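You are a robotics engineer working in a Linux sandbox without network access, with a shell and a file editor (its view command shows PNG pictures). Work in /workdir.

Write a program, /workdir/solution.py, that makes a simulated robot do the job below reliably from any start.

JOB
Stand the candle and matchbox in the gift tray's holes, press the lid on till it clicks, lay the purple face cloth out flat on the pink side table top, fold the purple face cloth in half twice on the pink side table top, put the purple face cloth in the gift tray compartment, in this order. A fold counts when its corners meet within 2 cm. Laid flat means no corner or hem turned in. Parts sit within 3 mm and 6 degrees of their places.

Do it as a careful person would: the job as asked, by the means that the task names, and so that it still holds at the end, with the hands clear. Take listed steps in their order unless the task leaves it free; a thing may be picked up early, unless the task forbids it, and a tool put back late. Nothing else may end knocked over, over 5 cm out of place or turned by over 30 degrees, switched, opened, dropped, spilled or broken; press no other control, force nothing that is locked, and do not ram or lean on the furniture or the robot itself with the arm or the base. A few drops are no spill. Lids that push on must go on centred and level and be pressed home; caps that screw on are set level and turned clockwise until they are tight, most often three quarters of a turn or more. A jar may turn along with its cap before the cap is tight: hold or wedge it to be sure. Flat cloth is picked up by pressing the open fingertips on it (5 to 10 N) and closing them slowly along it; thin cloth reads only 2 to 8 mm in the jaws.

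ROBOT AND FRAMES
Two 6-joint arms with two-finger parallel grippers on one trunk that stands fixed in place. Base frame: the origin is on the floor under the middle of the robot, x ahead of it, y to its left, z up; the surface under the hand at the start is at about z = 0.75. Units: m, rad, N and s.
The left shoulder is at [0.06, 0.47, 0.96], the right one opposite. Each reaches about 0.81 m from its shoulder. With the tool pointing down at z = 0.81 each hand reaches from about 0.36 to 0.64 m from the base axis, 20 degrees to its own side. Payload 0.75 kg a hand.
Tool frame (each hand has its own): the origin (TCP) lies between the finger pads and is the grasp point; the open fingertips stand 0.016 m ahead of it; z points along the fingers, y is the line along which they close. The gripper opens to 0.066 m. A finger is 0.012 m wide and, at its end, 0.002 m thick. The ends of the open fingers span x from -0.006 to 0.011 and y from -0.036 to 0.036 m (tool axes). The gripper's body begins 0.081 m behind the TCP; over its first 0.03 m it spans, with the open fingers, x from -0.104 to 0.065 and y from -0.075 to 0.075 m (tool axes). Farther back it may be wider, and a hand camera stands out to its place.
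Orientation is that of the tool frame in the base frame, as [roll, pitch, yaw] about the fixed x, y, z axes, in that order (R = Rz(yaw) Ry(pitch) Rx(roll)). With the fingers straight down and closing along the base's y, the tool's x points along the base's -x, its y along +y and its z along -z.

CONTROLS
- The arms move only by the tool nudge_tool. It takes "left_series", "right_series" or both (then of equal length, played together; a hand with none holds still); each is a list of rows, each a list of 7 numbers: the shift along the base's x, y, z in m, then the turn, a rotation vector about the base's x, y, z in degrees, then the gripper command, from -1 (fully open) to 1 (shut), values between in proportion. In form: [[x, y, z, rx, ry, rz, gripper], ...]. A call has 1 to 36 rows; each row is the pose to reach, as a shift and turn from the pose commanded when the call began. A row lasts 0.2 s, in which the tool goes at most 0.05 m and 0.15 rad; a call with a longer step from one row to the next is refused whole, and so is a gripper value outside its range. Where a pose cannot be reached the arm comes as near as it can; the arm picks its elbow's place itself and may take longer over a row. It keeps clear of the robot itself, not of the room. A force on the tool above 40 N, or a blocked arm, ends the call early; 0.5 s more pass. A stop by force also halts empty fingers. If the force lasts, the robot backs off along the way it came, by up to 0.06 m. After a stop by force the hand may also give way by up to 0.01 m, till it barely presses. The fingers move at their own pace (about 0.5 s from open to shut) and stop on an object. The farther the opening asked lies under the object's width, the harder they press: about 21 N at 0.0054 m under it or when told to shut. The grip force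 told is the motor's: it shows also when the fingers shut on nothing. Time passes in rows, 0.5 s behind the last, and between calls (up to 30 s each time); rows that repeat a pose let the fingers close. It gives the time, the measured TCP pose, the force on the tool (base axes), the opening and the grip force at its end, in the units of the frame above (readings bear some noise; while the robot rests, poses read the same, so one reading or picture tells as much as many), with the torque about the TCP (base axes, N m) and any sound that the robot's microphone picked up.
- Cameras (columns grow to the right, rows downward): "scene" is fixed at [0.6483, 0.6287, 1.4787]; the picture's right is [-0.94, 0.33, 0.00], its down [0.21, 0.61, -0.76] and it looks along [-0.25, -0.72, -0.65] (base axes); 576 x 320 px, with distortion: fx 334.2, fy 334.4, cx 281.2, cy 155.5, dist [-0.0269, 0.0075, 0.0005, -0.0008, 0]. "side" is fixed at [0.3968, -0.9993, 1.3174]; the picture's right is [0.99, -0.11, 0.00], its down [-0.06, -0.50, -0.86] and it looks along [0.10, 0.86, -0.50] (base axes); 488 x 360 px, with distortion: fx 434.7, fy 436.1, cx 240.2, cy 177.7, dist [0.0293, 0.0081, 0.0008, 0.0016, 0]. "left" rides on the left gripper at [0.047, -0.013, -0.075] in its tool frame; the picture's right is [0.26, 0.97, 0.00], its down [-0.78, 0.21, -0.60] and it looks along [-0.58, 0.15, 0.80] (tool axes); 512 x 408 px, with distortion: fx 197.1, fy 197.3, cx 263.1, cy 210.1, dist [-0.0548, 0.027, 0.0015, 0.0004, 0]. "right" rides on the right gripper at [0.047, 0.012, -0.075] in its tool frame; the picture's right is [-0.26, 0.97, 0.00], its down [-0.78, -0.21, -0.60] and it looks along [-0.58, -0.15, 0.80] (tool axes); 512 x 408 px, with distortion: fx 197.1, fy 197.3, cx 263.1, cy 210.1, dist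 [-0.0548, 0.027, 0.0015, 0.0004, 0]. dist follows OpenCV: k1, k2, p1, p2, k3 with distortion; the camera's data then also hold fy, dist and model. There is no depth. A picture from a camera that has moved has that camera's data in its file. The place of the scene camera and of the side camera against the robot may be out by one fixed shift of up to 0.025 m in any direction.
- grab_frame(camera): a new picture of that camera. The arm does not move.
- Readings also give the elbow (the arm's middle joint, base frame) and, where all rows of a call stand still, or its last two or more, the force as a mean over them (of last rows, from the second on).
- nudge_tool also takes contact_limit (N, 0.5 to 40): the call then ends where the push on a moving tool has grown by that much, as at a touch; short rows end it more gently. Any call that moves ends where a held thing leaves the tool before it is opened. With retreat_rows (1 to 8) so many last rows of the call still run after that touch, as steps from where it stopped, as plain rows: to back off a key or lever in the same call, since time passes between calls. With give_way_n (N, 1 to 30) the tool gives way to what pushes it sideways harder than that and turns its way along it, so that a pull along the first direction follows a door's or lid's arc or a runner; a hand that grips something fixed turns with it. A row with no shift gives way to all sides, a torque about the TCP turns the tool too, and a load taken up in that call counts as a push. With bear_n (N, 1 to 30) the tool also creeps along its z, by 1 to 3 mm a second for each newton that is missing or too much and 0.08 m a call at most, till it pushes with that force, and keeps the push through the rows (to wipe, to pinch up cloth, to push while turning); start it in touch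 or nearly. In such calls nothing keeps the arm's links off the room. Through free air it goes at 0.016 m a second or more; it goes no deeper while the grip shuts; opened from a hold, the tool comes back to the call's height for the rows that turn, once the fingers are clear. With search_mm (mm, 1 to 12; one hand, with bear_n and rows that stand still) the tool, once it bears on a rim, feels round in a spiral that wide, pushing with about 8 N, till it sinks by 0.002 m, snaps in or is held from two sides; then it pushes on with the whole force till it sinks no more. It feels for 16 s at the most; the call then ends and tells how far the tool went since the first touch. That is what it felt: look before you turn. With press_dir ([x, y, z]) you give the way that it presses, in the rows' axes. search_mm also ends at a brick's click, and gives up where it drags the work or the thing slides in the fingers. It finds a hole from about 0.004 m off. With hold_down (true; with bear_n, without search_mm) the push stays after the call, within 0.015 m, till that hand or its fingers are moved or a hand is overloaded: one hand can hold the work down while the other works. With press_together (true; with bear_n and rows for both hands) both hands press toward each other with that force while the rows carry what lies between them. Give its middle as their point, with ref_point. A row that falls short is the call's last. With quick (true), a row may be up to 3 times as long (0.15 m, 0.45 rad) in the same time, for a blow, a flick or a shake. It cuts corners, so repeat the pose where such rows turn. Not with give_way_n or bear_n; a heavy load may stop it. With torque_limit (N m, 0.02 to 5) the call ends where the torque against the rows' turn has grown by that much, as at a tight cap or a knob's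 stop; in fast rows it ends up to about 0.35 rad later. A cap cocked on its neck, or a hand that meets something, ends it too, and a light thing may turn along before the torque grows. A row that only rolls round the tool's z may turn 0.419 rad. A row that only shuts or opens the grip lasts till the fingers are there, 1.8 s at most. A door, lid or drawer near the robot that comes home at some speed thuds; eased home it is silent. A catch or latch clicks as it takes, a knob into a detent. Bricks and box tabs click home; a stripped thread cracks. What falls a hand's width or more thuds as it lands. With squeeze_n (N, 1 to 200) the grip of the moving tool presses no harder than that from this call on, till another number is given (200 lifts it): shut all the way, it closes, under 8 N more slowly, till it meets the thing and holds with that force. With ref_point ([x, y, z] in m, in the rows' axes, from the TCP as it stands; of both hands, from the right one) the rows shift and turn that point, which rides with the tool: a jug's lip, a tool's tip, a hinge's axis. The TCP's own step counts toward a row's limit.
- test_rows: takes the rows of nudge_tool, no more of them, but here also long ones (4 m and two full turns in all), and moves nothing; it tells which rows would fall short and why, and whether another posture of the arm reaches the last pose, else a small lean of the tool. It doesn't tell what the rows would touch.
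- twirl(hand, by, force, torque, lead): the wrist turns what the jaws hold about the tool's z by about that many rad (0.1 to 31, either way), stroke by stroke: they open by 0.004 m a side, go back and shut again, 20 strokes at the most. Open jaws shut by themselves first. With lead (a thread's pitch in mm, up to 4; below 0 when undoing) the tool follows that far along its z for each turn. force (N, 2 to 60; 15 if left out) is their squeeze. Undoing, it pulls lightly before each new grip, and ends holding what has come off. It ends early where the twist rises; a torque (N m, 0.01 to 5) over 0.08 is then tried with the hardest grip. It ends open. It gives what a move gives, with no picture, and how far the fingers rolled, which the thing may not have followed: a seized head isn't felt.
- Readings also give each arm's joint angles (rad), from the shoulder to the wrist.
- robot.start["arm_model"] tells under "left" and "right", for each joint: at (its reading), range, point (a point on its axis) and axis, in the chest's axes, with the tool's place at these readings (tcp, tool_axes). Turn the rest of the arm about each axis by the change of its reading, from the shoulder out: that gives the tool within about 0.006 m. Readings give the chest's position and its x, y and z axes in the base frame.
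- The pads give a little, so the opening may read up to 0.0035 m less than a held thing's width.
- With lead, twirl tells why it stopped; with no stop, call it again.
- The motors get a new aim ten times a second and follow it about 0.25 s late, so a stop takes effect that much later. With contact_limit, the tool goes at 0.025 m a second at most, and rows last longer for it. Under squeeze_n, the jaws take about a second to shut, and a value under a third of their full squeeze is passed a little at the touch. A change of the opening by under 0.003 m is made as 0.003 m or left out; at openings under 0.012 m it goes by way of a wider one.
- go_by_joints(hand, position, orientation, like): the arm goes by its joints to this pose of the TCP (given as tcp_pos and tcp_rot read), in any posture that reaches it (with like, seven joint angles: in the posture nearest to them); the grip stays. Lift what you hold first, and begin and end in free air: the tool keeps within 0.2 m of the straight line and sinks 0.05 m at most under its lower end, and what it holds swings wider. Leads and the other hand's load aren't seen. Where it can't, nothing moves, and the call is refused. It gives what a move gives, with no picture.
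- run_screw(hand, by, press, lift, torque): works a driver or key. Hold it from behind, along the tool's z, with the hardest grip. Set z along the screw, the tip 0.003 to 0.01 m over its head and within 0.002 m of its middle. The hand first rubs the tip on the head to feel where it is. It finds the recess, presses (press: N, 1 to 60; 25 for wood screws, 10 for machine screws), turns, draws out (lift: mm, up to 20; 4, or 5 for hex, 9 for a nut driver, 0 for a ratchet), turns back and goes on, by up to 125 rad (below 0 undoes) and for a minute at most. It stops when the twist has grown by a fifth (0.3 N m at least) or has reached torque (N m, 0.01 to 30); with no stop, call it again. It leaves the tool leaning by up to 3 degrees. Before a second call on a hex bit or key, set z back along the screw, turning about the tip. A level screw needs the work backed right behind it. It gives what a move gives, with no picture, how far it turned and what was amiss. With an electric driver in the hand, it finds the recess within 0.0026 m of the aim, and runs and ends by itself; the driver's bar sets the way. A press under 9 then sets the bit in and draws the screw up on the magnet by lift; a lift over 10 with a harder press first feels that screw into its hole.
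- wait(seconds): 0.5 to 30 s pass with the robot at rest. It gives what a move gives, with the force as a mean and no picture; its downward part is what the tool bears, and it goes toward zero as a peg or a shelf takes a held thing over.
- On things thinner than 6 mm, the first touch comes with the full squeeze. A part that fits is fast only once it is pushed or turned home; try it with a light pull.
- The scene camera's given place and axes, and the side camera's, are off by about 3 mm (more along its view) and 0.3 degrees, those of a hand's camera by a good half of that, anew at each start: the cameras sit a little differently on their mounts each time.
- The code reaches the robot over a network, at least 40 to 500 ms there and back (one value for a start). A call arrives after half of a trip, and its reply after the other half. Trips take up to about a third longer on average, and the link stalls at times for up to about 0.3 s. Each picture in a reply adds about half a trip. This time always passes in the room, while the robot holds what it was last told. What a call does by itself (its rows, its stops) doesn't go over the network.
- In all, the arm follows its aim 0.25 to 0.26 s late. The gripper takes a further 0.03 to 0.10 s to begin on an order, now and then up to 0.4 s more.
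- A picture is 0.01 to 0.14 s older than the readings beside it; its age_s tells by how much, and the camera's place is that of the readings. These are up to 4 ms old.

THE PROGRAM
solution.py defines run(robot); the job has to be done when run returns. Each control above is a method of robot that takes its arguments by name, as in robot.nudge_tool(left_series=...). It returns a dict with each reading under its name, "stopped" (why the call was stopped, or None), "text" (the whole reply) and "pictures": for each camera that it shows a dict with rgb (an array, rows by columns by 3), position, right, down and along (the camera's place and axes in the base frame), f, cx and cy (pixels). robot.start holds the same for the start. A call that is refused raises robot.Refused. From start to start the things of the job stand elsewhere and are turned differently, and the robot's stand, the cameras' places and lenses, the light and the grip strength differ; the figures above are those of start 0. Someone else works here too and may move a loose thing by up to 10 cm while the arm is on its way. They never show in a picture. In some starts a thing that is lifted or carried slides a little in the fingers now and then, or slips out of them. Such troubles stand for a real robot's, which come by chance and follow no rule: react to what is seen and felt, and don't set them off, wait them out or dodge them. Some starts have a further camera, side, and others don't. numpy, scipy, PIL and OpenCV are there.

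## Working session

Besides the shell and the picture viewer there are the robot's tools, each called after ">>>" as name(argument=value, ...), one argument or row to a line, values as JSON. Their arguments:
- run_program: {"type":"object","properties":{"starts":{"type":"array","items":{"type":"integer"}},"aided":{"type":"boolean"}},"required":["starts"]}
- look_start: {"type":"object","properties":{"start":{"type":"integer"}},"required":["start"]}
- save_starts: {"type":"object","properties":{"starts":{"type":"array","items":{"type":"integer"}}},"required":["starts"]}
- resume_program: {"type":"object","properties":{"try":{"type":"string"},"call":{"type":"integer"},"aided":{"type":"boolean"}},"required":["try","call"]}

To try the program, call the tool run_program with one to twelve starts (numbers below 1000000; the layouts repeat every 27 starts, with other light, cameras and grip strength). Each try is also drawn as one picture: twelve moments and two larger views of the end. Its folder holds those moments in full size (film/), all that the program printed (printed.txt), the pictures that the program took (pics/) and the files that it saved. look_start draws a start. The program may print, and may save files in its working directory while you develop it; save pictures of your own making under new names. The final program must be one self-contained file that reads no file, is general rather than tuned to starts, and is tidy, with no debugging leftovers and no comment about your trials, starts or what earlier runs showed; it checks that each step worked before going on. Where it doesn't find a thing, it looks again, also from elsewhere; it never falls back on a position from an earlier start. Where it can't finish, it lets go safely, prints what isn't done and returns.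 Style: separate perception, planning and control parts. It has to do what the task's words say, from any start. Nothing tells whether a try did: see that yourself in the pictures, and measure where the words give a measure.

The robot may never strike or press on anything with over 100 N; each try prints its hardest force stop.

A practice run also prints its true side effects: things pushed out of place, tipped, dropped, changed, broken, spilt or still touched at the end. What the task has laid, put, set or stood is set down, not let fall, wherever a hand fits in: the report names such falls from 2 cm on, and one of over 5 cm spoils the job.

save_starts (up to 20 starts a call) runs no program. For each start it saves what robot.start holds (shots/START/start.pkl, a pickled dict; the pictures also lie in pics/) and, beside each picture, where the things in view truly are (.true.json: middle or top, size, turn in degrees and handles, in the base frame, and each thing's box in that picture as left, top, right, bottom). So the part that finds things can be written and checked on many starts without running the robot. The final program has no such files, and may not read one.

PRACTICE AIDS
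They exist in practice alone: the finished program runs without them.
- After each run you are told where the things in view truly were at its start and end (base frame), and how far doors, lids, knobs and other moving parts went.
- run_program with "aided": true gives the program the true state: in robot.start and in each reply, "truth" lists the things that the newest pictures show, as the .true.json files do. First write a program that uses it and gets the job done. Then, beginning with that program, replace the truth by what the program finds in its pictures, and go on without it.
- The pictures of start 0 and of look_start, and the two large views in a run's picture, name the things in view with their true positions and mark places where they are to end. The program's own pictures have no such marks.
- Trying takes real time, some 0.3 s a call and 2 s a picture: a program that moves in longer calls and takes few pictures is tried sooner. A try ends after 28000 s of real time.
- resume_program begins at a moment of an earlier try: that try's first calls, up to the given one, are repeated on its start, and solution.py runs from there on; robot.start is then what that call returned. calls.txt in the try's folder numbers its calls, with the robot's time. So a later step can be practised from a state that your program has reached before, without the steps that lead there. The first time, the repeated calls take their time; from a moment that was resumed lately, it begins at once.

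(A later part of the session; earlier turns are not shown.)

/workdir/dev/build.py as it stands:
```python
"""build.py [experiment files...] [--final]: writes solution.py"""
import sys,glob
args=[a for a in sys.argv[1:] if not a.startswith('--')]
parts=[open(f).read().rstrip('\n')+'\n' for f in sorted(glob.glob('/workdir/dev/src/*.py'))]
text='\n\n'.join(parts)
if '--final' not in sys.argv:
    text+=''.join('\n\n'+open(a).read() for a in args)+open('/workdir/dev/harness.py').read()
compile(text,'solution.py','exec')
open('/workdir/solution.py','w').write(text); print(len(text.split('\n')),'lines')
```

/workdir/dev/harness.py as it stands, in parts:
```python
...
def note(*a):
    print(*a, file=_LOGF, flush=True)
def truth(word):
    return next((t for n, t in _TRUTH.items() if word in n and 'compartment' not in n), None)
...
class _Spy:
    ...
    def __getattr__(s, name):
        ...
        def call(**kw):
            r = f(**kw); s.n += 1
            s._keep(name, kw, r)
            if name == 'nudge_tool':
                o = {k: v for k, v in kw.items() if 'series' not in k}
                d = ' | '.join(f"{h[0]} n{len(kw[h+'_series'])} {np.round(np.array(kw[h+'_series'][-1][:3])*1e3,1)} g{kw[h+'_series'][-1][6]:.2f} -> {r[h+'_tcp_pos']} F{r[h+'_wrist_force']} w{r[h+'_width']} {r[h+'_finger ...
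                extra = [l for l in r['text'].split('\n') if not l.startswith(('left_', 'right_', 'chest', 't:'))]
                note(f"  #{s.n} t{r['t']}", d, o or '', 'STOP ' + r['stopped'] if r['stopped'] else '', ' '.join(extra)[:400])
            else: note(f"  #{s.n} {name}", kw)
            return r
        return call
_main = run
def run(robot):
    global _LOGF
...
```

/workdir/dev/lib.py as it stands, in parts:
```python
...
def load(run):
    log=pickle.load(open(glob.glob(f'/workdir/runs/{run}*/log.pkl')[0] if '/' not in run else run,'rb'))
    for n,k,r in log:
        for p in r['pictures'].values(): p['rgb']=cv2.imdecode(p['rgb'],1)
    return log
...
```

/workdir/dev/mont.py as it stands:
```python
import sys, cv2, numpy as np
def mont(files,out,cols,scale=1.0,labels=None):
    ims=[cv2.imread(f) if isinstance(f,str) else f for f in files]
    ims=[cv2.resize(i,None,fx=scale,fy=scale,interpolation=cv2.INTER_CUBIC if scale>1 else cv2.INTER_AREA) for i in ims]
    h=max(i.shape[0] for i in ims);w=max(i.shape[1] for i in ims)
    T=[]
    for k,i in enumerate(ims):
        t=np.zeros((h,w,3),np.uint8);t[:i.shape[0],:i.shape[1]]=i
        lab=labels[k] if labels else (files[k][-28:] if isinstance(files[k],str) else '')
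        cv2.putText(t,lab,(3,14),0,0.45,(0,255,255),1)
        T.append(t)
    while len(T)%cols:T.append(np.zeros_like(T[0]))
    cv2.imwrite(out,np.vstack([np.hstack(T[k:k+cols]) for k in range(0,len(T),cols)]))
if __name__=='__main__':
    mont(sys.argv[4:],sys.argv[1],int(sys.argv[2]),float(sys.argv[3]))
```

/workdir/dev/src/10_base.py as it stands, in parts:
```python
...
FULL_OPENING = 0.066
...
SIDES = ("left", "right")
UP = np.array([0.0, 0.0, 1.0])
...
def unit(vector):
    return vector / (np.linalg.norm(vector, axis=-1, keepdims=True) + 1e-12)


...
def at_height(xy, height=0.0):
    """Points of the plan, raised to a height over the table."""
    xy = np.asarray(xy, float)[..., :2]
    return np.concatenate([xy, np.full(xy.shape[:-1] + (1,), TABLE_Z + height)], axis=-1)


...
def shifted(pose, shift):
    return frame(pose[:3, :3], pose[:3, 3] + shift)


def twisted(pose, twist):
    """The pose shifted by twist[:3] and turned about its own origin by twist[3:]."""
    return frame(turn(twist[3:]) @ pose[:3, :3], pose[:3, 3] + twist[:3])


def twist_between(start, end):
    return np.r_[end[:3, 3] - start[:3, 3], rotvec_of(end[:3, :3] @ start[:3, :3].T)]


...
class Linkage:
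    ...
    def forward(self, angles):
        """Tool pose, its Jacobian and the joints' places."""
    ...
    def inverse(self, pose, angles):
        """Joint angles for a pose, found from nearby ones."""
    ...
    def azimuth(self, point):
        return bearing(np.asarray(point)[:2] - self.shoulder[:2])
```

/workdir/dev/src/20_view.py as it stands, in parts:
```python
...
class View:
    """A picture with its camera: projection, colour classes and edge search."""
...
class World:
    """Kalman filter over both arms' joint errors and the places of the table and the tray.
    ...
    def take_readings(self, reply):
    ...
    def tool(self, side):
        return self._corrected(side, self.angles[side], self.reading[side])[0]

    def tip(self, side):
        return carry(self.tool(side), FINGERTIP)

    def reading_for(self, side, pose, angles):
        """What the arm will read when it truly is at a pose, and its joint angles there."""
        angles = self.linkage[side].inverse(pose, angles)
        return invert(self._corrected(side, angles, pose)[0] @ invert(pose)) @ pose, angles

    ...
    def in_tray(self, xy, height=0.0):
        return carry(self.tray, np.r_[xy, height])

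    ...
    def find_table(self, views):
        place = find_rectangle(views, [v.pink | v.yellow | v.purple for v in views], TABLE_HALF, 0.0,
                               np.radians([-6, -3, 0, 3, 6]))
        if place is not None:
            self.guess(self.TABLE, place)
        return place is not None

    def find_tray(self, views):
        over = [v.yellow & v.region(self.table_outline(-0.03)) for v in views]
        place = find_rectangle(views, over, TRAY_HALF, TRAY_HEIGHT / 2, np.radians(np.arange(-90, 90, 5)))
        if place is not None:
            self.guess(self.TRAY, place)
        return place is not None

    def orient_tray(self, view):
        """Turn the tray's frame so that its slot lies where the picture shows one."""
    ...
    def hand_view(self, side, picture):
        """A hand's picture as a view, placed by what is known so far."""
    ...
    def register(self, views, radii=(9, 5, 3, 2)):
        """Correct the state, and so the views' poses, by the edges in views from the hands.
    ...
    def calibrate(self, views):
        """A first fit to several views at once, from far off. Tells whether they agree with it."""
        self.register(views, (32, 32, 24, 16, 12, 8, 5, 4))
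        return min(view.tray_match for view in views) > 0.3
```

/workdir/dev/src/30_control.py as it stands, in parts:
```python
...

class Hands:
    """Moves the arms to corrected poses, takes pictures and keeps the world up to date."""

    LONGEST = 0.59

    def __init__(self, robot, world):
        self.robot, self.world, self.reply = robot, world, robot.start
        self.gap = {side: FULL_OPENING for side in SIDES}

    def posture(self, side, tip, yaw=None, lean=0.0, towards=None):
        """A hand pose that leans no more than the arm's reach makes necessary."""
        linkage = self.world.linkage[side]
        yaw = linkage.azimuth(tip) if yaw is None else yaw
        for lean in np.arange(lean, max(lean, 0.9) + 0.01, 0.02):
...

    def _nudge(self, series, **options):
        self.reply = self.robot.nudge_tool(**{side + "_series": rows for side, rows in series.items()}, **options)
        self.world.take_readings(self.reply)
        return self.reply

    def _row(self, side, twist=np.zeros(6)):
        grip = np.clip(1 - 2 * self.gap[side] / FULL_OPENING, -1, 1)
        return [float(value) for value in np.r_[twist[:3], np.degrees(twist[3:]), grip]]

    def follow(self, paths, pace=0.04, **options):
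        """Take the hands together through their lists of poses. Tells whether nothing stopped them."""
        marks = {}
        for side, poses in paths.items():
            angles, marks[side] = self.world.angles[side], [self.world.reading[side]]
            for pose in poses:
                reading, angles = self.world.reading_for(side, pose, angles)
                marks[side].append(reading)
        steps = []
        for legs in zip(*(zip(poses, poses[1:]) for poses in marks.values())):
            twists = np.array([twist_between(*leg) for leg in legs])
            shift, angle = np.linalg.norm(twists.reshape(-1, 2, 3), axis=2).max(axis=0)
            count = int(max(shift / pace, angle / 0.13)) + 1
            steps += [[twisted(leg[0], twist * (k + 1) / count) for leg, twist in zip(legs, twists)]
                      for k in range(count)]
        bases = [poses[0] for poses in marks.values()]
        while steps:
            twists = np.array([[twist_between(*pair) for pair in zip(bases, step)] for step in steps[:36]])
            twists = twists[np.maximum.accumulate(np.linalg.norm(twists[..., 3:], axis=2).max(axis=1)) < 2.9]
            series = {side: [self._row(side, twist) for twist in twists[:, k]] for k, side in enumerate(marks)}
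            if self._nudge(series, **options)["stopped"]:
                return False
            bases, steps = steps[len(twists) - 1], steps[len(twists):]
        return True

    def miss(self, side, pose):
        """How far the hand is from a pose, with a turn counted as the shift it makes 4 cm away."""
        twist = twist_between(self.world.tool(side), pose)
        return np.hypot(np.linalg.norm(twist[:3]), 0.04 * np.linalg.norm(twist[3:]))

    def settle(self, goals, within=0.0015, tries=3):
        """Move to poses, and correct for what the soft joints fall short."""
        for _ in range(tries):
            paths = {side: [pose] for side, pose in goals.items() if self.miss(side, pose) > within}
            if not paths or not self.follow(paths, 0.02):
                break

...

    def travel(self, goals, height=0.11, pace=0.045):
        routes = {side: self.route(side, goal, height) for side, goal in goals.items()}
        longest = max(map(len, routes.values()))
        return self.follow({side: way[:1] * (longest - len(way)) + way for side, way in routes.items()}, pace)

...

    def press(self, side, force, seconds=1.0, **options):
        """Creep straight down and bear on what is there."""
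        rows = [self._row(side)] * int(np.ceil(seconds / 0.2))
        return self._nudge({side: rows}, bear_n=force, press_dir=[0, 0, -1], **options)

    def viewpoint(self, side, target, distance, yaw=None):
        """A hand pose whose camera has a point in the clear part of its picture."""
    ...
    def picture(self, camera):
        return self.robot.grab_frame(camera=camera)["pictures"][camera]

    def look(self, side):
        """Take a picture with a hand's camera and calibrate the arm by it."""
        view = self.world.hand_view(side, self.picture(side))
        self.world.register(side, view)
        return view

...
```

View /workdir/dev/m.png

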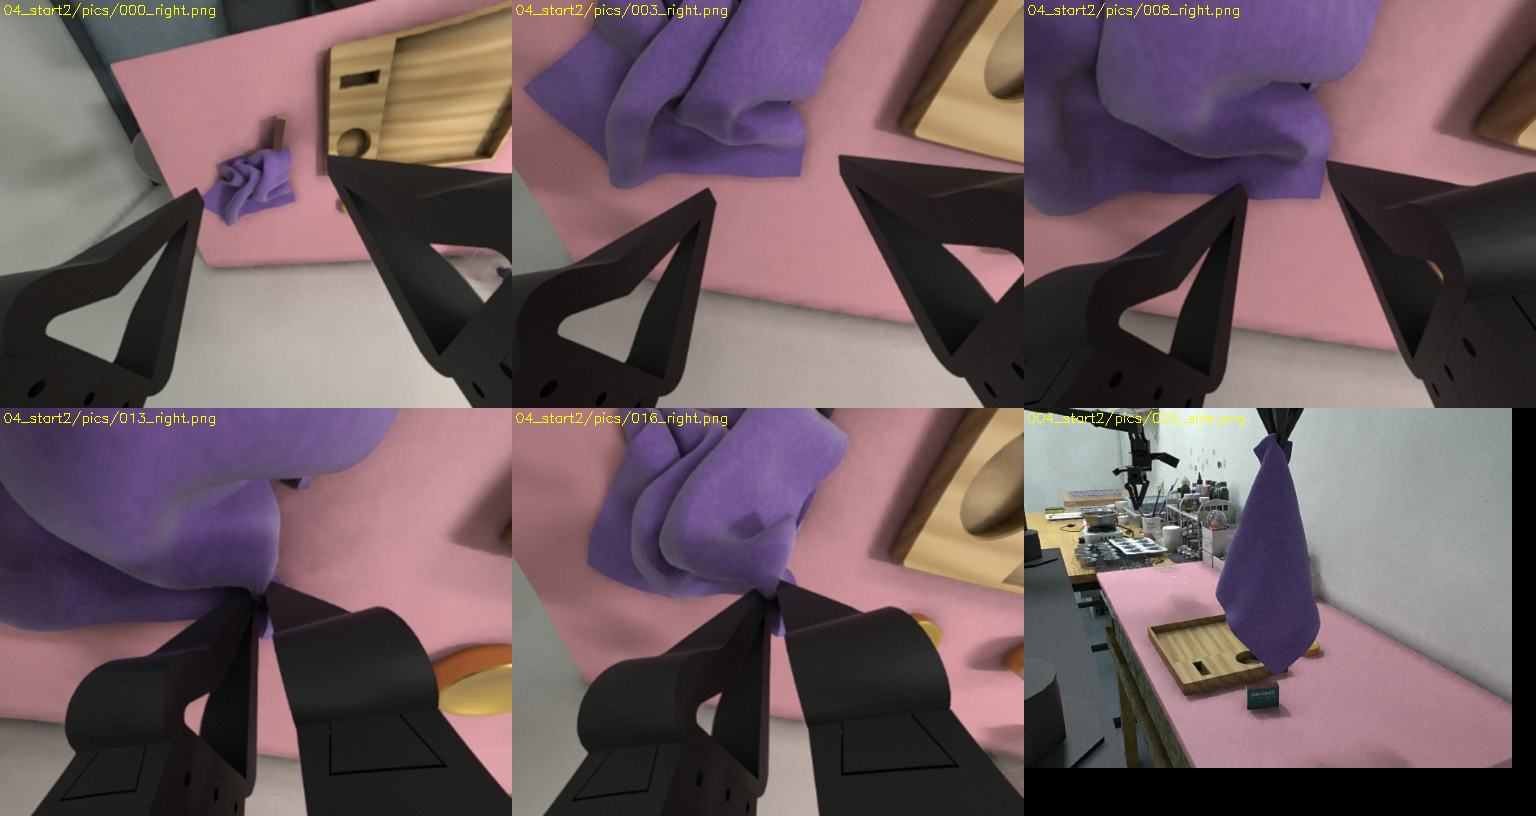

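```bash
cd /workdir; python3 - <<'EOF'
s=open('dev/src/30_control.py').read()
a=s.index('    def _nudge'); b=s.index('    def miss')
new='''    def _nudge(self, series, **options):
        self.reply = self.robot.nudge_tool(**{side + "_series": rows for side, rows in series.items()}, **options)
        self.world.take_readings(self.reply)
        if self.reply["stopped"] or "bear_n" in options:
            self.lag.update({side: np.zeros(6) for side in series})
        return self.reply

    def _row(self, side, twist=np.zeros(6)):
        grip = np.clip(1 - 2 * self.gap[side] / FULL_OPENING, -1, 1)
        return [float(value) for value in np.r_[twist[:3], np.degrees(twist[3:]), grip]]

    def _aims(self, side, poses):
        """What to command for each pose: its reading, led by the lag that friction gives each joint."""
        linkage, lag = self.world.linkage[side], self.lag[side]
        angles = last = linkage.inverse(poses[0], self.world.angles[side])
        aims = []
        for pose in poses:
            reading, angles = self.world.reading_for(side, pose, angles)
            moved = np.abs(angles - last) > 0.001
            lag, last = np.where(moved, np.sign(angles - last) * self.FRICTION, lag), np.where(moved, angles, last)
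            aims.append(twisted(reading, linkage.forward(angles)[1] @ lag))
        self.lag[side] = lag
        return aims

    def follow(self, paths, pace=0.035, **options):
        """Take the hands together through their lists of poses. Tells whether nothing stopped them."""
        sides = list(paths)
        tracks = in_steps([[self.world.tool(side)] + list(paths[side]) for side in sides], pace, 0.12)
        tracks = in_steps([self._aims(side, track) for side, track in zip(sides, tracks)], 0.049, 0.147)
        while len(tracks[0]) > 1:
            twists = np.array([[twist_between(track[0], pose) for pose in track[1:37]] for track in tracks])
            count = np.sum(np.maximum.accumulate(np.linalg.norm(twists[..., 3:], axis=2).max(axis=0)) < 2.9)
            series = {side: [self._row(side, twist) for twist in rows[:count]] for side, rows in zip(sides, twists)}
            if self._nudge(series, **options)["stopped"]:
                return False
            tracks = [track[count:] for track in tracks]
        return True

'''
s=s[:a]+new+s[b:]
s=s.replace('''    LONGEST = 0.59
''','''    LONGEST = 0.59
    FRICTION = np.array([3.5, 13, 9.5, 3.5, 5, 6.5]) / 1000
''').replace('''        self.gap = {side: FULL_OPENING for side in SIDES}
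''','''        self.gap = {side: FULL_OPENING for side in SIDES}
        self.lag = {side: np.zeros(6) for side in SIDES}
''').replace('self.world.register(side, view)','self.world.register([view])').replace('pace=0.045','pace=0.04')
s=s.replace('''class Hands:''','''def in_steps(tracks, shift, angle):
    """Lists of poses, filled in alike so that no step is longer than a shift or an angle."""
    filled = [track[:1] for track in tracks]
    for legs in zip(*(zip(track, track[1:]) for track in tracks)):
        twists = np.array([twist_between(*leg) for leg in legs])
        count = int((np.linalg.norm(twists.reshape(-1, 2, 3), axis=2) / [shift, angle]).max()) + 1
        for poses, (start, _), twist in zip(filled, legs, twists):
            poses += [twisted(start, twist * (k + 1) / count) for k in range(count)]
    return filled


class Hands:''')
s=s.replace('''    def press(self, side, force, seconds=1.0, **options):
        """Creep straight down and bear on what is there."""
        rows = [self._row(side)] * int(np.ceil(seconds / 0.2))
        return self._nudge({side: rows}, bear_n=force, press_dir=[0, 0, -1], **options)
''','''    def press(self, side, force, seconds=1.0, **options):
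        """Creep straight down and bear on what is there."""
        rows = [self._row(side)] * int(np.ceil(seconds / 0.2))
        return self._nudge({side: rows}, bear_n=force, press_dir=[0, 0, -1], **options)
''')
open('dev/src/30_control.py','w').write(s)
h=open('dev/harness.py').read()
h=h.replace("if not l.startswith(('left_', 'right_', 'chest', 't:'))]","if not l.startswith(('left_', 'right_', 'chest', 't:')) and 'joints allow' not in l]")
h=h.replace("_main = run\n","START = int(_os.getcwd().split('start')[-1].split('_')[0]) if 'start' in _os.getcwd() else -1\n_main = run\n")
open('dev/harness.py','w').write(h)
EOF
cat > dev/xlib.py <<'EOF'
def startup(robot):
    w = World(robot.start); hands = Hands(robot, w); s = robot.start
    first = [w.hand_view(h, s['pictures'][h]) for h in SIDES]
    views = [View(s['pictures']['scene'])] + first
    w.find_table(views); w.find_tray(views)
    hands.travel({'left': hands.viewpoint('left', w.in_tray([0, 0.12]), 0.33), 'right': hands.viewpoint('right', w.in_tray([0.0, -0.2]), 0.4)})
    second = [w.hand_view(h, hands.picture(h)) for h in SIDES]
    note('calibrate', w.calibrate(first + second))
    for v in second: w.register([v])
    note('orient', w.orient_tray(second[1]), w.state[30:], truth('tray'))
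    hands.travel({'left': hands.posture('left', np.array([0.38, 0.33, 0.98])), 'right': hands.viewpoint('right', w.in_tray([0.17, -0.02]), 0.4)})
    hands.look('right'); note(w.state[30:])
    return w, hands
def cloth_truth(hands, tag='', cam='scene'):
    hands.picture(cam); c = truth('cloth')
    note('CLOTH', tag, c['lies_open'], c['top_z'], c['own_corners'])
    return np.array(c['own_corners'])
def pinch(hands, side, xy, yaw=None, gap=0.035, height=0.09):
    w = hands.world
    hands.gap[side] = gap
    g = hands.posture(side, at_height(xy, 0.012), yaw)
    hands.travel({side: shifted(g, -0.04 * g[:3, 2])}, height); hands.look(side)
    hands.settle({side: g}, 0.002)
    hands.press(side, 7, 1.0); note('touch', w.tip(side) - at_height(xy))
    hands.grip([side], 0, 8, bear_n=7, press_dir=[0, 0, -1]); note('pinched', w.tip(side) - at_height(xy), w.opening[side])
    return w.opening[side]
EOF
cat > dev/e4.py <<'EOF'
def run(robot):
    w, hands = startup(robot); H = 'right'
    c = cloth_truth(hands)
    k = 3 if START % 2 else 2
    d = unit(c.mean(0) - c[k])[:2]
    pinch(hands, H, c[k, :2] + 0.022 * d)
    t = w.tip(H); yaw = w.linkage[H].azimuth(t)
    hands.follow({H: [shifted(w.tool(H), UP * 0.05), hands.posture(H, at_height([0.45, -0.45], 0.36), yaw)]})
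    cloth_truth(hands, 'hang'); hands.picture('side') if 'side' in robot.start['pictures'] else 0
    a = w.linkage[H].azimuth([0.5, 0.1])
    spin = [0, 1.5, -1.5][START // 2 % 3]
    way = [hands.posture(H, at_height(p, z), a + spin, towards=a) for p, z in (([0.4, -0.1], 0.40), ([0.48, 0.12], 0.36), ([0.48, 0.12], 0.30))]
    hands.follow({H: way}); cloth_truth(hands, 'over')
    hands.follow({H: [hands.posture(H, at_height(p, z), a + spin, towards=a) for p, z in (([0.42, 0.06], 0.17), ([0.31, -0.06], 0.06))]}, 0.02)
    cloth_truth(hands, 'laid')
    hands.travel({'left': hands.viewpoint('left', at_height([0.44, 0.1]), 0.33)}); hands.look('left')
EOF
python3 dev/build.py dev/xlib.py dev/e4.py
```

```text
958 lines
```

>>> run_program(
  starts=[0,1,2,3,4,5],
  aided=true,
)

```text
start 0: the program ran to its end; ended at 46 s after 21 calls; force stops 0; side effects: none; picture: runs/007_start0/film.png
truly, at the start (base frame, m): lavender tin candle middle [0.584, -0.228, 0.776], turned -41.0 degrees; teal matchbox middle [0.33, -0.478, 0.768], turned 66.0 degrees; gold tin lid middle [0.432, -0.414, 0.758], turned -152.0 degrees; purple face cloth middle [0.615, -0.498, 0.77], its own corners [[0.635, -0.425, 0.756], [0.559, -0.487, 0.753], [0.598, -0.641, 0.753], [0.712, -0.435, 0.754]], 36% lying open; pink side table top top [0.533, -0.058, 0.75], turned -90.0 degrees; gift tray compartment top [0.412, -0.141, 0.755], turned -90.0 degrees; wooden gift tray middle [0.412, -0.18, 0.762], turned -90.0 degrees; toy frog middle [0.702, 0.053, 0.814], turned -104.0 degrees
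truly, at the end (base frame, m): lavender tin candle middle [0.584, -0.228, 0.776], turned -41.0 degrees; teal matchbox middle [0.33, -0.478, 0.768], turned 66.0 degrees; gold tin lid middle [0.432, -0.414, 0.758], turned -152.0 degrees; purple face cloth middle [0.615, -0.5, 0.769], its own corners [[0.635, -0.424, 0.756], [0.559, -0.487, 0.753], [0.594, -0.643, 0.753], [0.712, -0.434, 0.754]], 37% lying open; pink side table top top [0.533, -0.058, 0.75], turned -90.0 degrees; gift tray compartment top [0.412, -0.141, 0.755], turned -90.0 degrees; wooden gift tray middle [0.412, -0.18, 0.762], turned -90.0 degrees; toy frog middle [0.702, 0.053, 0.814], turned -104.0 degrees; toy mouse middle [0.708, 0.104, 0.803], turned -104.0 degrees; toy crab middle [0.698, 0.176, 0.797], turned -98.0 degrees; toy duck middle [0.71, 0.138, 0.792], turned -98.0 degrees; toy lamb middle [0.698, 0.212, 0.796], turned -98.0 degrees; toy pig middle [0.761, 0.099, 0.847], turned -104.0 degrees; pink bauble middle [0.655, 0.28, 0.785], turned -90.0 degrees; toy owl middle [0.762, 0.051, 0.846], turned -104.0 degrees; toy chick middle [0.762, 0.148, 0.847], turned -104.0 degrees
truly, parts that move: clear craft case lid turns from 0 (shut) to 170 (open) degrees: -0 at the start, -0 to -0 on the way, -0 at the end; upper organiser drawer slides from 0 (shut) to 62 (open) mm: 0 at the start, 0 to 0 on the way, 0 at the end; bright pink case lid turns from 0 (shut) to 170 (open) degrees: 0 at the start, 0 to 0 on the way, 0 at the end; pale pink case lid turns from 0 (shut) to 170 (open) degrees: 0 at the start, 0 to 0 on the way, 0 at the end
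calls 21 real 41

start 1: the program ran to its end; ended at 38 s after 20 calls; force stops 0; side effects: face cloth is still touched; picture: runs/007_start1/film.png
truly, at the start (base frame, m): lavender tin candle middle [0.589, -0.046, 0.776], turned 149.0 degrees; teal matchbox middle [0.445, -0.405, 0.768], turned -145.0 degrees; gold tin lid middle [0.367, -0.4, 0.758], turned 74.0 degrees; purple face cloth middle [0.598, -0.505, 0.77], its own corners [[0.608, -0.43, 0.754], [0.541, -0.504, 0.753], [0.6, -0.647, 0.753], [0.687, -0.429, 0.754]], 34% lying open; pink side table top top [0.533, -0.058, 0.75], turned -90.0 degrees; gift tray compartment top [0.412, -0.141, 0.755], turned -90.0 degrees; pink glass bead middle [0.444, 0.567, 0.757], turned -50.0 degrees; curled wax shaving middle [0.415, 0.586, 0.751], turned 45.0 degrees; curled wax shaving middle [0.405, 0.567, 0.751], turned 0.0 degrees; curled wax shaving middle [0.421, 0.58, 0.751], turned 47.0 degrees; curled wax shaving middle [0.419, 0.566, 0.751], turned 38.0 degrees; curled wax shaving middle [0.413, 0.597, 0.751], turned 50.0 degrees; curled wax shaving middle [0.388, 0.568, 0.751], turned 105.0 degrees; curled wax shaving middle [0.377, 0.579, 0.751], turned -2.0 degrees; curled wax shaving middle [0.379, 0.568, 0.751], turned 81.0 degrees; green resin bow middle [0.444, 0.593, 0.752], turned -110.0 degrees
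truly, at the end (base frame, m): lavender tin candle middle [0.589, -0.046, 0.776], turned 149.0 degrees; teal matchbox middle [0.445, -0.405, 0.768], turned -146.0 degrees; gold tin lid middle [0.367, -0.4, 0.758], turned 74.0 degrees; purple face cloth middle [0.406, 0.011, 0.771], its own corners [[0.37, 0.047, 0.76], [0.46, 0.041, 0.753], [0.382, 0.146, 0.753], [0.312, -0.049, 0.802]], 42% lying open; pink side table top top [0.533, -0.058, 0.75], turned -90.0 degrees; gift tray compartment top [0.412, -0.141, 0.755], turned -90.0 degrees; wooden gift tray middle [0.412, -0.18, 0.762], turned -90.0 degrees; toy frog middle [0.702, 0.053, 0.814], turned -104.0 degrees; toy mouse middle [0.708, 0.104, 0.803], turned -104.0 degrees; toy crab middle [0.698, 0.176, 0.797], turned -98.0 degrees; toy duck middle [0.71, 0.138, 0.792], turned -98.0 degrees; toy lamb middle [0.698, 0.212, 0.796], turned -98.0 degrees; toy pig middle [0.761, 0.099, 0.847], turned -104.0 degrees; pink bauble middle [0.655, 0.28, 0.785], turned -90.0 degrees; toy chick middle [0.762, 0.148, 0.847], turned -104.0 degrees; toy owl middle [0.762, 0.051, 0.846], turned -104.0 degrees
truly, parts that move: clear craft case lid turns from 0 (shut) to 170 (open) degrees: -0 at the start, -0 to -0 on the way, -0 at the end; upper organiser drawer slides from 0 (shut) to 62 (open) mm: 0 at the start, 0 to 0 on the way, 0 at the end; bright pink case lid turns from 0 (shut) to 170 (open) degrees: 0 at the start, 0 to 0 on the way, 0 at the end; pale pink case lid turns from 0 (shut) to 170 (open) degrees: 0 at the start, 0 to 0 on the way, 0 at the end
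calls 20 real 60

start 2: the program ran to its end; ended at 38 s after 20 calls; force stops 0; side effects: none; picture: runs/007_start2/film.png
truly, at the start (base frame, m): lavender tin candle middle [0.577, -0.106, 0.776], turned 156.0 degrees; teal matchbox middle [0.417, -0.405, 0.768], turned 165.0 degrees; gold tin lid middle [0.588, -0.258, 0.758], turned 160.0 degrees; purple face cloth middle [0.511, -0.474, 0.771], its own corners [[0.517, -0.407, 0.753], [0.452, -0.481, 0.753], [0.551, -0.613, 0.753], [0.572, -0.386, 0.754]], 33% lying open; pink side table top top [0.533, -0.058, 0.75], turned -90.0 degrees; gift tray compartment top [0.412, -0.141, 0.755], turned -90.0 degrees; wooden gift tray middle [0.412, -0.18, 0.762], turned -90.0 degrees; toy frog middle [0.702, 0.053, 0.814], turned -104.0 degrees; toy mouse middle [0.708, 0.104, 0.803], turned -104.0 degrees; toy crab middle [0.698, 0.176, 0.797], turned -98.0 degrees; toy duck middle [0.71, 0.138, 0.792], turned -98.0 degrees; toy lamb middle [0.698, 0.212, 0.796], turned -98.0 degrees; toy owl middle [0.762, 0.051, 0.846], turned -104.0 degrees; toy pig middle [0.761, 0.099, 0.847], turned -104.0 degrees; pink bauble middle [0.655, 0.28, 0.785], turned -90.0 degrees; clear display stand middle [0.734, 0.126, 0.783], turned -90.0 degrees
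truly, at the end (base frame, m): lavender tin candle middle [0.577, -0.106, 0.776], turned 156.0 degrees; teal matchbox middle [0.417, -0.405, 0.768], turned 165.0 degrees; gold tin lid middle [0.588, -0.258, 0.758], turned 160.0 degrees; purple face cloth middle [0.513, -0.475, 0.771], its own corners [[0.517, -0.407, 0.753], [0.452, -0.481, 0.753], [0.554, -0.614, 0.753], [0.572, -0.386, 0.754]], 34% lying open; pink side table top top [0.533, -0.058, 0.75], turned -90.0 degrees; gift tray compartment top [0.412, -0.141, 0.755], turned -90.0 degrees; wooden gift tray middle [0.412, -0.18, 0.762], turned -90.0 degrees; toy frog middle [0.702, 0.053, 0.814], turned -104.0 degrees; toy mouse middle [0.708, 0.104, 0.803], turned -104.0 degrees; toy crab middle [0.698, 0.176, 0.797], turned -98.0 degrees; toy duck middle [0.71, 0.138, 0.792], turned -98.0 degrees; toy lamb middle [0.698, 0.212, 0.796], turned -98.0 degrees; toy pig middle [0.761, 0.099, 0.847], turned -104.0 degrees; pink bauble middle [0.655, 0.28, 0.785], turned -90.0 degrees; toy owl middle [0.762, 0.051, 0.846], turned -104.0 degrees; toy chick middle [0.762, 0.148, 0.847], turned -104.0 degrees
truly, parts that move: pink table drawer slides from 0 (shut) to 210 (open) mm: 0 at the start, 0 to 0 on the way, 0 at the end; clear craft case lid turns from 0 (shut) to 170 (open) degrees: -0 at the start, -0 to -0 on the way, -0 at the end; upper organiser drawer slides from 0 (shut) to 62 (open) mm: 0 at the start, 0 to 0 on the way, 0 at the end; bright pink case lid turns from 0 (shut) to 170 (open) degrees: 0 at the start, 0 to 0 on the way, 0 at the end; pale pink case lid turns from 0 (shut) to 170 (open) degrees: 0 at the start, 0 to 0 on the way, 0 at the end
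calls 20 real 37

start 3: the program ran to its end; ended at 38 s after 21 calls; force stops 0; side effects: face cloth is still touched; picture: runs/007_start3/film.png
truly, at the start (base frame, m): lavender tin candle middle [0.609, -0.122, 0.776], turned 155.0 degrees; teal matchbox middle [0.446, -0.404, 0.768], turned 56.0 degrees; gold tin lid middle [0.616, -0.286, 0.758], turned 146.0 degrees; purple face cloth middle [0.622, -0.488, 0.771], its own corners [[0.595, -0.413, 0.756], [0.572, -0.511, 0.753], [0.69, -0.614, 0.753], [0.663, -0.389, 0.754]], 33% lying open; pink side table top top [0.533, -0.058, 0.75], turned -90.0 degrees; gift tray compartment top [0.412, -0.141, 0.755], turned -90.0 degrees; wooden gift tray middle [0.412, -0.18, 0.762], turned -90.0 degrees; toy frog middle [0.702, 0.053, 0.814], turned -104.0 degrees; toy mouse middle [0.708, 0.104, 0.803], turned -104.0 degrees; toy crab middle [0.698, 0.176, 0.797], turned -98.0 degrees; toy duck middle [0.71, 0.138, 0.792], turned -98.0 degrees; toy owl middle [0.762, 0.051, 0.846], turned -104.0 degrees; toy lamb middle [0.698, 0.212, 0.796], turned -98.0 degrees; toy pig middle [0.761, 0.099, 0.847], turned -104.0 degrees; clear display stand middle [0.734, 0.126, 0.783], turned -90.0 degrees; pink bauble middle [0.655, 0.28, 0.785], turned -90.0 degrees
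truly, at the end (base frame, m): lavender tin candle middle [0.609, -0.122, 0.776], turned 155.0 degrees; teal matchbox middle [0.446, -0.404, 0.768], turned 56.0 degrees; gold tin lid middle [0.616, -0.286, 0.758], turned 146.0 degrees; purple face cloth middle [0.419, 0.017, 0.777], its own corners [[0.44, 0.026, 0.777], [0.434, 0.065, 0.753], [0.34, 0.096, 0.76], [0.305, -0.059, 0.806]], 32% lying open; pink side table top top [0.533, -0.058, 0.75], turned -90.0 degrees; gift tray compartment top [0.412, -0.141, 0.755], turned -90.0 degrees; wooden gift tray middle [0.412, -0.18, 0.762], turned -90.0 degrees; toy frog middle [0.702, 0.053, 0.814], turned -104.0 degrees; toy mouse middle [0.708, 0.104, 0.803], turned -104.0 degrees; toy crab middle [0.698, 0.176, 0.797], turned -98.0 degrees; toy duck middle [0.71, 0.138, 0.792], turned -98.0 degrees; toy lamb middle [0.698, 0.212, 0.796], turned -98.0 degrees; pink bauble middle [0.655, 0.28, 0.785], turned -90.0 degrees; toy pig middle [0.761, 0.099, 0.847], turned -104.0 degrees; toy chick middle [0.762, 0.148, 0.847], turned -104.0 degrees; toy owl middle [0.762, 0.051, 0.846], turned -104.0 degrees
truly, parts that move: clear craft case lid turns from 0 (shut) to 170 (open) degrees: -0 at the start, -0 to -0 on the way, -0 at the end; upper organiser drawer slides from 0 (shut) to 62 (open) mm: 0 at the start, 0 to 0 on the way, 0 at the end; tweezers leaf turns from 6 (shut) to 0 (open) degrees: -0 at the start, -0 to -0 on the way, -0 at the end; bright pink case lid turns from 0 (shut) to 170 (open) degrees: 0 at the start, 0 to 0 on the way, 0 at the end; pale pink case lid turns from 0 (shut) to 170 (open) degrees: 0 at the start, 0 to 0 on the way, 0 at the end
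calls 21 real 54

start 4: the program ran to its end; ended at 34 s after 22 calls; force stops 0; side effects: face cloth is still touched; picture: runs/007_start4/film.png
truly, at the start (base frame, m): lavender tin candle middle [0.646, -0.11, 0.776], turned 77.0 degrees; teal matchbox middle [0.366, -0.434, 0.768], turned -150.0 degrees; gold tin lid middle [0.599, -0.24, 0.758], turned -166.0 degrees; purple face cloth middle [0.55, -0.515, 0.772], its own corners [[0.561, -0.436, 0.757], [0.497, -0.514, 0.753], [0.554, -0.656, 0.753], [0.638, -0.444, 0.755]], 33% lying open; pink side table top top [0.533, -0.058, 0.75], turned -90.0 degrees; gift tray compartment top [0.412, -0.141, 0.755], turned -90.0 degrees; wooden gift tray middle [0.412, -0.18, 0.762], turned -90.0 degrees; toy frog middle [0.702, 0.053, 0.814], turned -104.0 degrees; toy mouse middle [0.708, 0.104, 0.803], turned -104.0 degrees; toy duck middle [0.71, 0.138, 0.792], turned -98.0 degrees; toy crab middle [0.698, 0.176, 0.797], turned -98.0 degrees; toy owl middle [0.762, 0.051, 0.846], turned -104.0 degrees; toy pig middle [0.761, 0.099, 0.847], turned -104.0 degrees; toy lamb middle [0.698, 0.212, 0.796], turned -98.0 degrees; clear display stand middle [0.734, 0.126, 0.783], turned -90.0 degrees; pink bauble middle [0.655, 0.28, 0.785], turned -90.0 degrees
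truly, at the end (base frame, m): lavender tin candle middle [0.646, -0.11, 0.776], turned 77.0 degrees; teal matchbox middle [0.366, -0.434, 0.768], turned -150.0 degrees; gold tin lid middle [0.599, -0.24, 0.758], turned -166.0 degrees; purple face cloth middle [0.435, 0.028, 0.772], its own corners [[0.5, 0.057, 0.753], [0.412, 0.061, 0.753], [0.324, -0.076, 0.797], [0.429, -0.036, 0.773]], 36% lying open; pink side table top top [0.533, -0.058, 0.75], turned -90.0 degrees; gift tray compartment top [0.412, -0.141, 0.755], turned -90.0 degrees; wooden gift tray middle [0.412, -0.18, 0.762], turned -90.0 degrees; toy frog middle [0.702, 0.053, 0.814], turned -104.0 degrees; toy mouse middle [0.708, 0.104, 0.803], turned -104.0 degrees; toy crab middle [0.698, 0.176, 0.797], turned -98.0 degrees; toy duck middle [0.71, 0.138, 0.792], turned -98.0 degrees; toy lamb middle [0.698, 0.212, 0.796], turned -98.0 degrees; toy pig middle [0.761, 0.099, 0.847], turned -104.0 degrees; toy owl middle [0.762, 0.051, 0.846], turned -104.0 degrees; toy chick middle [0.762, 0.148, 0.847], turned -104.0 degrees; pink bauble middle [0.655, 0.28, 0.785], turned -90.0 degrees
truly, parts that move: clear craft case lid turns from 0 (shut) to 170 (open) degrees: -0 at the start, -0 to -0 on the way, -0 at the end; upper organiser drawer slides from 0 (shut) to 62 (open) mm: 0 at the start, 0 to 0 on the way, 0 at the end; bright pink case lid turns from 0 (shut) to 170 (open) degrees: 0 at the start, 0 to 0 on the way, 0 at the end; pale pink case lid turns from 0 (shut) to 170 (open) degrees: 0 at the start, 0 to 0 on the way, 0 at the end
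calls 22 real 51

start 5: the program ran to its end; ended at 38 s after 22 calls; force stops 0; side effects: none; picture: runs/007_start5/film.png
truly, at the start (base frame, m): lavender tin candle middle [0.611, -0.149, 0.776], turned -18.0 degrees; teal matchbox middle [0.462, -0.452, 0.768], turned -38.0 degrees; gold tin lid middle [0.596, -0.263, 0.758], turned -99.0 degrees; purple face cloth middle [0.589, -0.503, 0.773], its own corners [[0.588, -0.426, 0.753], [0.544, -0.511, 0.753], [0.623, -0.64, 0.753], [0.658, -0.42, 0.754]], 32% lying open; pink side table top top [0.533, -0.058, 0.75], turned -90.0 degrees; gift tray compartment top [0.412, -0.141, 0.755], turned -90.0 degrees; wooden gift tray middle [0.412, -0.18, 0.762], turned -90.0 degrees
truly, at the end (base frame, m): lavender tin candle middle [0.611, -0.149, 0.776], turned -18.0 degrees; teal matchbox middle [0.462, -0.452, 0.768], turned -38.0 degrees; gold tin lid middle [0.596, -0.263, 0.758], turned -99.0 degrees; purple face cloth middle [0.589, -0.502, 0.772], its own corners [[0.588, -0.426, 0.753], [0.544, -0.511, 0.753], [0.623, -0.64, 0.753], [0.664, -0.417, 0.754]], 33% lying open; pink side table top top [0.533, -0.058, 0.75], turned -90.0 degrees; gift tray compartment top [0.412, -0.141, 0.755], turned -90.0 degrees; wooden gift tray middle [0.412, -0.18, 0.762], turned -90.0 degrees; toy frog middle [0.702, 0.053, 0.814], turned -104.0 degrees; toy mouse middle [0.708, 0.104, 0.803], turned -104.0 degrees; toy crab middle [0.698, 0.176, 0.797], turned -98.0 degrees; toy duck middle [0.71, 0.138, 0.792], turned -98.0 degrees; toy lamb middle [0.698, 0.212, 0.796], turned -98.0 degrees; toy pig middle [0.761, 0.099, 0.847], turned -104.0 degrees; pink bauble middle [0.655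, 0.28, 0.785], turned -90.0 degrees; toy owl middle [0.762, 0.051, 0.846], turned -104.0 degrees; toy chick middle [0.762, 0.148, 0.847], turned -104.0 degrees
truly, parts that move: pink table drawer slides from 0 (shut) to 210 (open) mm: 0 at the start, 0 to 0 on the way, 0 at the end; clear craft case lid turns from 0 (shut) to 170 (open) degrees: -0 at the start, -0 to -0 on the way, -0 at the end; bright pink case lid turns from 0 (shut) to 170 (open) degrees: 0 at the start, 0 to 0 on the way, 0 at the end; pale pink case lid turns from 0 (shut) to 170 (open) degrees: 0 at the start, 0 to 0 on the way, 0 at the end; upper organiser drawer slides from 0 (shut) to 62 (open) mm: 0 at the start, 0 to 0 on the way, 0 at the end
calls 22 real 32
```

```bash
cd /workdir; for s in 0 1 2 3 4 5; do echo == $s; grep -E "^(touch|pinched|calib|CLOTH (hang|over))" runs/007_start$s/trace.txt | cut -c1-170; done; sed -n 12,24p runs/007_start2/trace.txt | cut -c1-330; ls runs/007_start1/pics | grep png; python3 - <<'EOF'
exec(open('dev/lib.py').read())
F=[]
for s in (0,2,5): F.append(sorted(glob.glob(f'runs/007_start{s}/pics/*right.png'))[-1])
for s in (1,3,4): F.append(sorted(glob.glob(f'runs/007_start{s}/pics/*left.png'))[-1])
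mont(F,'dev/m.png',3,0.9)
EOF
```

```text
== 0
calibrate True
touch [0.002  0.0011 0.0055]
pinched [0.0033 0.0012 0.0057] 0.004
CLOTH hang 0.37 0.805 [[0.635, -0.424, 0.756], [0.559, -0.487, 0.753], [0.594, -0.643, 0.753], [0.712, -0.434, 0.754]]
CLOTH over 0.37 0.805 [[0.635, -0.424, 0.756], [0.559, -0.487, 0.753], [0.594, -0.643, 0.753], [0.712, -0.434, 0.754]]
== 1
calibrate True
touch [0.0053 0.0007 0.0075]
pinched [0.0096 0.0003 0.0073] 0.004
CLOTH hang 0.17 1.112 [[0.466, -0.386, 0.881], [0.424, -0.524, 0.753], [0.485, -0.38, 0.86], [0.466, -0.444, 1.099]]
CLOTH over 0.16 1.126 [[0.39, 0.068, 0.873], [0.467, 0.065, 0.753], [0.511, 0.098, 0.877], [0.46, 0.064, 1.117]]
== 2
calibrate True
touch [0.0062 0.0007 0.0059]
pinched [0.01   0.0031 0.0066] 0.0005
CLOTH hang 0.34 0.809 [[0.517, -0.407, 0.753], [0.452, -0.481, 0.753], [0.554, -0.614, 0.753], [0.572, -0.386, 0.754]]
CLOTH over 0.34 0.809 [[0.517, -0.407, 0.753], [0.452, -0.481, 0.753], [0.554, -0.614, 0.753], [0.572, -0.386, 0.754]]
== 3
calibrate True
touch [0.0024 0.0002 0.0059]
pinched [ 0.0047 -0.0039  0.0056] 0.0036
CLOTH hang 0.17 1.114 [[0.409, -0.418, 0.86], [0.473, -0.465, 0.753], [0.486, -0.464, 0.857], [0.459, -0.442, 1.102]]
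CLOTH over 0.15 1.119 [[0.446, -0.009, 0.872], [0.445, 0.072, 0.753], [0.453, 0.073, 0.866], [0.453, 0.045, 1.109]]
== 4
calibrate True
touch [ 0.0028 -0.002   0.0101]
pinched [ 0.006  -0.0023  0.0089] 0.0033
CLOTH hang 0.13 1.109 [[0.466, -0.416, 0.753], [0.412, -0.465, 0.856], [0.466, -0.463, 1.101], [0.546, -0.503, 0.868]]
CLOTH over 0.13 1.11 [[0.502, 0.071, 0.753], [0.453, 0.092, 0.857], [0.472, 0.041, 1.101], [0.403, -0.005, 0.873]]
== 5
calibrate True
touch [ 0.0054 -0.0004  0.013 ]
pinched [ 0.0102 -0.0018  0.0073] 0.0034
CLOTH hang 0.33 0.808 [[0.588, -0.426, 0.753], [0.544, -0.511, 0.753], [0.623, -0.64, 0.753], [0.664, -0.417, 0.754]]
CLOTH over 0.33 0.808 [[0.588, -0.426, 0.753], [0.544, -0.511, 0.753], [0.623, -0.64, 0.753], [0.664, -0.417, 0.754]]
  #8 grab_frame {'camera': 'right'}
  #9 t12.1 r n3 [ 16.2   4.8 -34.6] g-0.06 -> [0.5556, -0.5943, 0.7743] F[-6.2, 1.2, 1.9] w0.0351 0.0   
  #10 t13.7 r n5 [0. 0. 0.] g-0.06 -> [0.5599, -0.5948, 0.7692] F[-7.6, 0.9, 10.7] w0.0348 0.1 {'bear_n': 7, 'press_dir': [0, 0, -1]}  
touch [0.0062 0.0007 0.0059]
  #11 t21.7 r n8 [0. 0. 0.] g1.00 -> [0.5634, -0.5926, 0.7699] F[-3.1, 0.4, 7.8] w0.0005 3.2 {'bear_n': 7, 'press_dir': [0, 0, -1]}  
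pinched [0.01   0.0031 0.0066] 0.0005
  #12 t23.6 r n12 [-105.6  144.   362.7] g1.00 -> [0.5449, -0.5741, 0.8445] F[-1.4, 0.3, -0.3] w0.0 0.1  STOP stopped in row 4 (right hand): the held thing left the tool; the commanded pose is now the measured one stopped in row 4 (right hand): the held thing left the tool; the commanded pose is now the measured one
  #13 grab_frame {'camera': 'scene'}
CLOTH hang 0.34 0.809 [[0.517, -0.407, 0.753], [0.452, -0.481, 0.753], [0.554, -0.614, 0.753], [0.572, -0.386, 0.754]]
  #14 grab_frame {'camera': 'side'}
  #15 t30.2 r n32 [-68.6 686.4 218.3] g1.00 -> [0.4538, 0.0311, 1.1272] F[-1.6, -3.2, -1.3] w0.0 0.0   right hand out of reach, approached as far as the arm can: row 28 (row 28: the arm is stretched; short by 0.022 m and 0.052 rad)
  #16 grab_frame {'camera': 'scene'}
CLOTH over 0.34 0.809 [[0.517, -0.407, 0.753], [0.452, -0.481, 0.753], [0.554, -0.614, 0.753], [0.572, -0.386, 0.754]]
000_left.png
000_right.png
000_scene.png
000_side.png
002_left.png
003_right.png
006_right.png
007_scene.png
009_right.png
016_scene.png
017_side.png
019_scene.png
021_scene.png
023_left.png
```

View /workdir/dev/m.png

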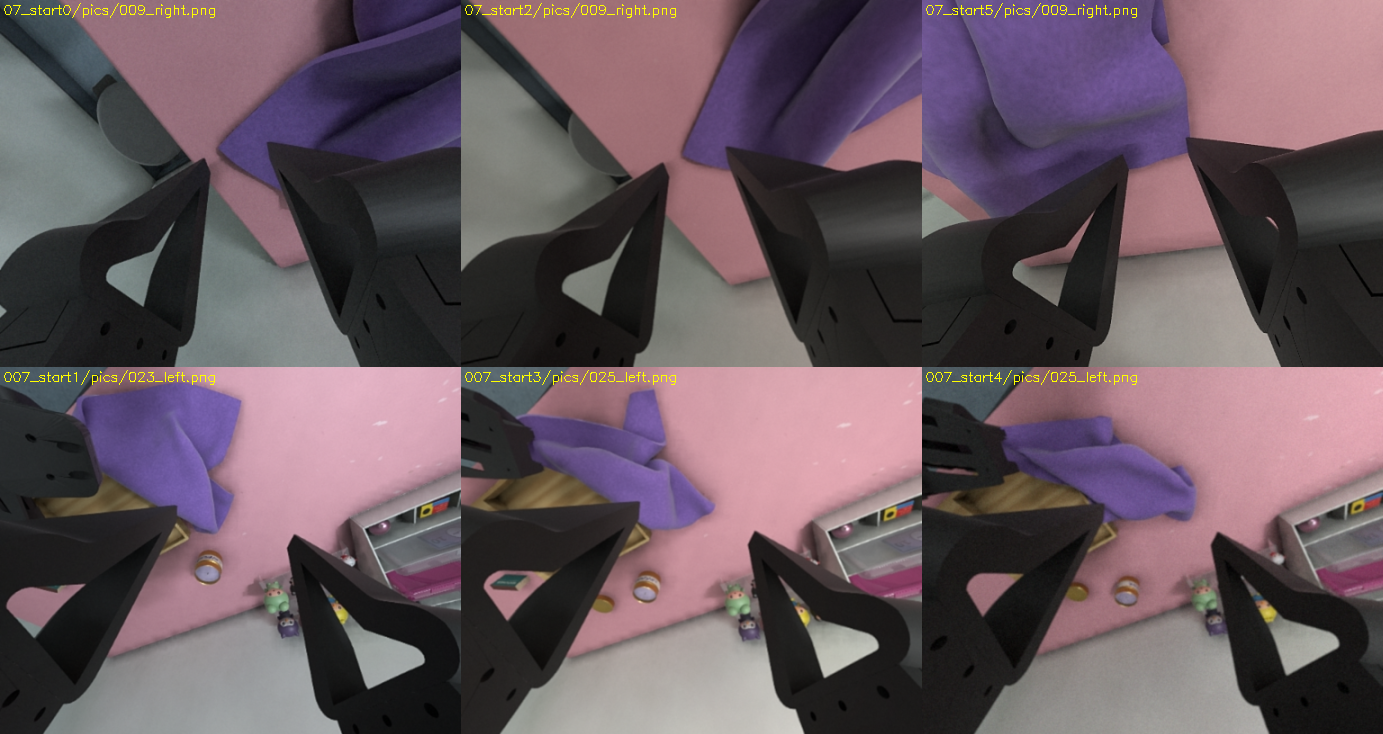

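```bash
cd /workdir; for s in 0 5 1; do grep -A4 -B2 "^touch" runs/007_start$s/trace.txt | cut -c1-250; done; python3 - <<'EOF'
exec(open('dev/lib.py').read())
log=load('007_start0')
for n,k,r in log[9:13]:
    if n=='nudge_tool' and 'bear_n' in k: print([l for l in r['text'].split('\n') if not l.startswith(('left','chest'))])
EOF
```

```text
  #10 t17.2 r n1 [-8.3 -3.5 -7.9] g-0.06 -> [0.6104, -0.6228, 0.7749] F[0.4, 0.5, 1.8] w0.035 0.1   
  #11 t19.1 r n5 [0. 0. 0.] g-0.06 -> [0.6112, -0.6231, 0.7691] F[-1.0, 0.5, 9.8] w0.035 0.0 {'bear_n': 7, 'press_dir': [0, 0, -1]}  
touch [0.002  0.0011 0.0055]
  #12 t27.0 r n8 [0. 0. 0.] g1.00 -> [0.6123, -0.623, 0.7693] F[-0.9, -0.1, 8.4] w0.004 5.0 {'bear_n': 7, 'press_dir': [0, 0, -1]}  
pinched [0.0033 0.0012 0.0057] 0.004
  #13 t29.3 r n13 [-155.5  172.4  364.4] g1.00 -> [0.5876, -0.6049, 0.8375] F[-1.4, 0.2, -0.5] w0.0 16.9  STOP stopped in row 4 (right hand): the held thing left the tool; the commanded pose is now the measured one stopped in row 4 (right hand): the 
  #14 grab_frame {'camera': 'scene'}
  #11 t16.4 r n1 [ 4.2 -1.7  9.3] g-0.06 -> [0.6496, -0.4394, 0.776] F[1.8, 0.6, -4.1] w0.0351 0.1   
  #12 t18.2 r n5 [0. 0. 0.] g-0.06 -> [0.6552, -0.4395, 0.7762] F[4.3, 0.1, 0.8] w0.0351 0.1 {'bear_n': 7, 'press_dir': [0, 0, -1]}  
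touch [ 0.0054 -0.0004  0.013 ]
  #13 t21.1 r n8 [0. 0. 0.] g1.00 -> [0.6596, -0.4408, 0.7705] F[-3.8, -0.3, 1.9] w0.0034 0.1 {'bear_n': 7, 'press_dir': [0, 0, -1]} STOP stopped in row 7 (right hand): the held thing left the tool; the commanded pose is now the measured one stopped 
pinched [ 0.0102 -0.0018  0.0073] 0.0034
  #14 t24.5 r n13 [-205.6  -10.1  362.3] g1.00 -> [0.4625, -0.4512, 1.1326] F[0.6, -0.3, -2.8] w0.0 21.6   
  #15 grab_frame {'camera': 'scene'}
  #9 t14.6 r n2 [ 15.5   8.8 -24.5] g-0.06 -> [0.6727, -0.4412, 0.7751] F[-10.8, -1.8, 0.9] w0.035 0.1   
  #10 t16.3 r n5 [0. 0. 0.] g-0.06 -> [0.6769, -0.4406, 0.7693] F[-9.7, -0.8, 6.0] w0.035 0.0 {'bear_n': 7, 'press_dir': [0, 0, -1]}  
touch [0.0053 0.0007 0.0075]
  #11 t21.5 r n8 [0. 0. 0.] g1.00 -> [0.6808, -0.4409, 0.769] F[-1.3, -1.3, 8.8] w0.004 33.0 {'bear_n': 7, 'press_dir': [0, 0, -1]}  
pinched [0.0096 0.0003 0.0073] 0.004
  #12 t24.9 r n13 [-228.8   -7.2  362.6] g1.00 -> [0.4544, -0.4453, 1.1157] F[-0.8, -0.4, -3.2] w0.004 32.7   
  #13 grab_frame {'camera': 'scene'}
['t: 19.1', 'right_tcp_pos: [0.6112, -0.6231, 0.7691]', 'right_tcp_rot: [-3.134, 0.028, 2.957]', 'right_wrist_force: [-1.0, 0.5, 9.8]', 'right_mean force: [-1.81, 0.58, 5.1]', 'right_wrist_torque: [0.1, 0.15, 0.07]', 'right_width: 0.035', 'right_finger_force: 0.0', 'right_joint angles: [-0.269, 1.0, 0.0, 0.922, -0.005, 1.192, -0.082]', 'right_elbow: [0.3341, -0.546, 1.072]', "right joints allow a turn about the tool's z of: [3.142, -2.967]"]
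['t: 27.0', 'right_tcp_pos: [0.6123, -0.623, 0.7693]', 'right_tcp_rot: [-3.133, 0.033, 2.957]', 'right_wrist_force: [-0.9, -0.1, 8.4]', 'right_mean force: [-0.47, 0.87, 8.79]', 'right_wrist_torque: [0.12, 0.04, 0.06]', 'right_width: 0.004', 'right_finger_force: 5.0', 'right_joint angles: [-0.269, 1.0, 0.0, 0.922, -0.007, 1.187, -0.082]', 'right_elbow: [0.3338, -0.545, 1.072]', "right joints allow a turn about the tool's z of: [3.142, -2.967]"]
```

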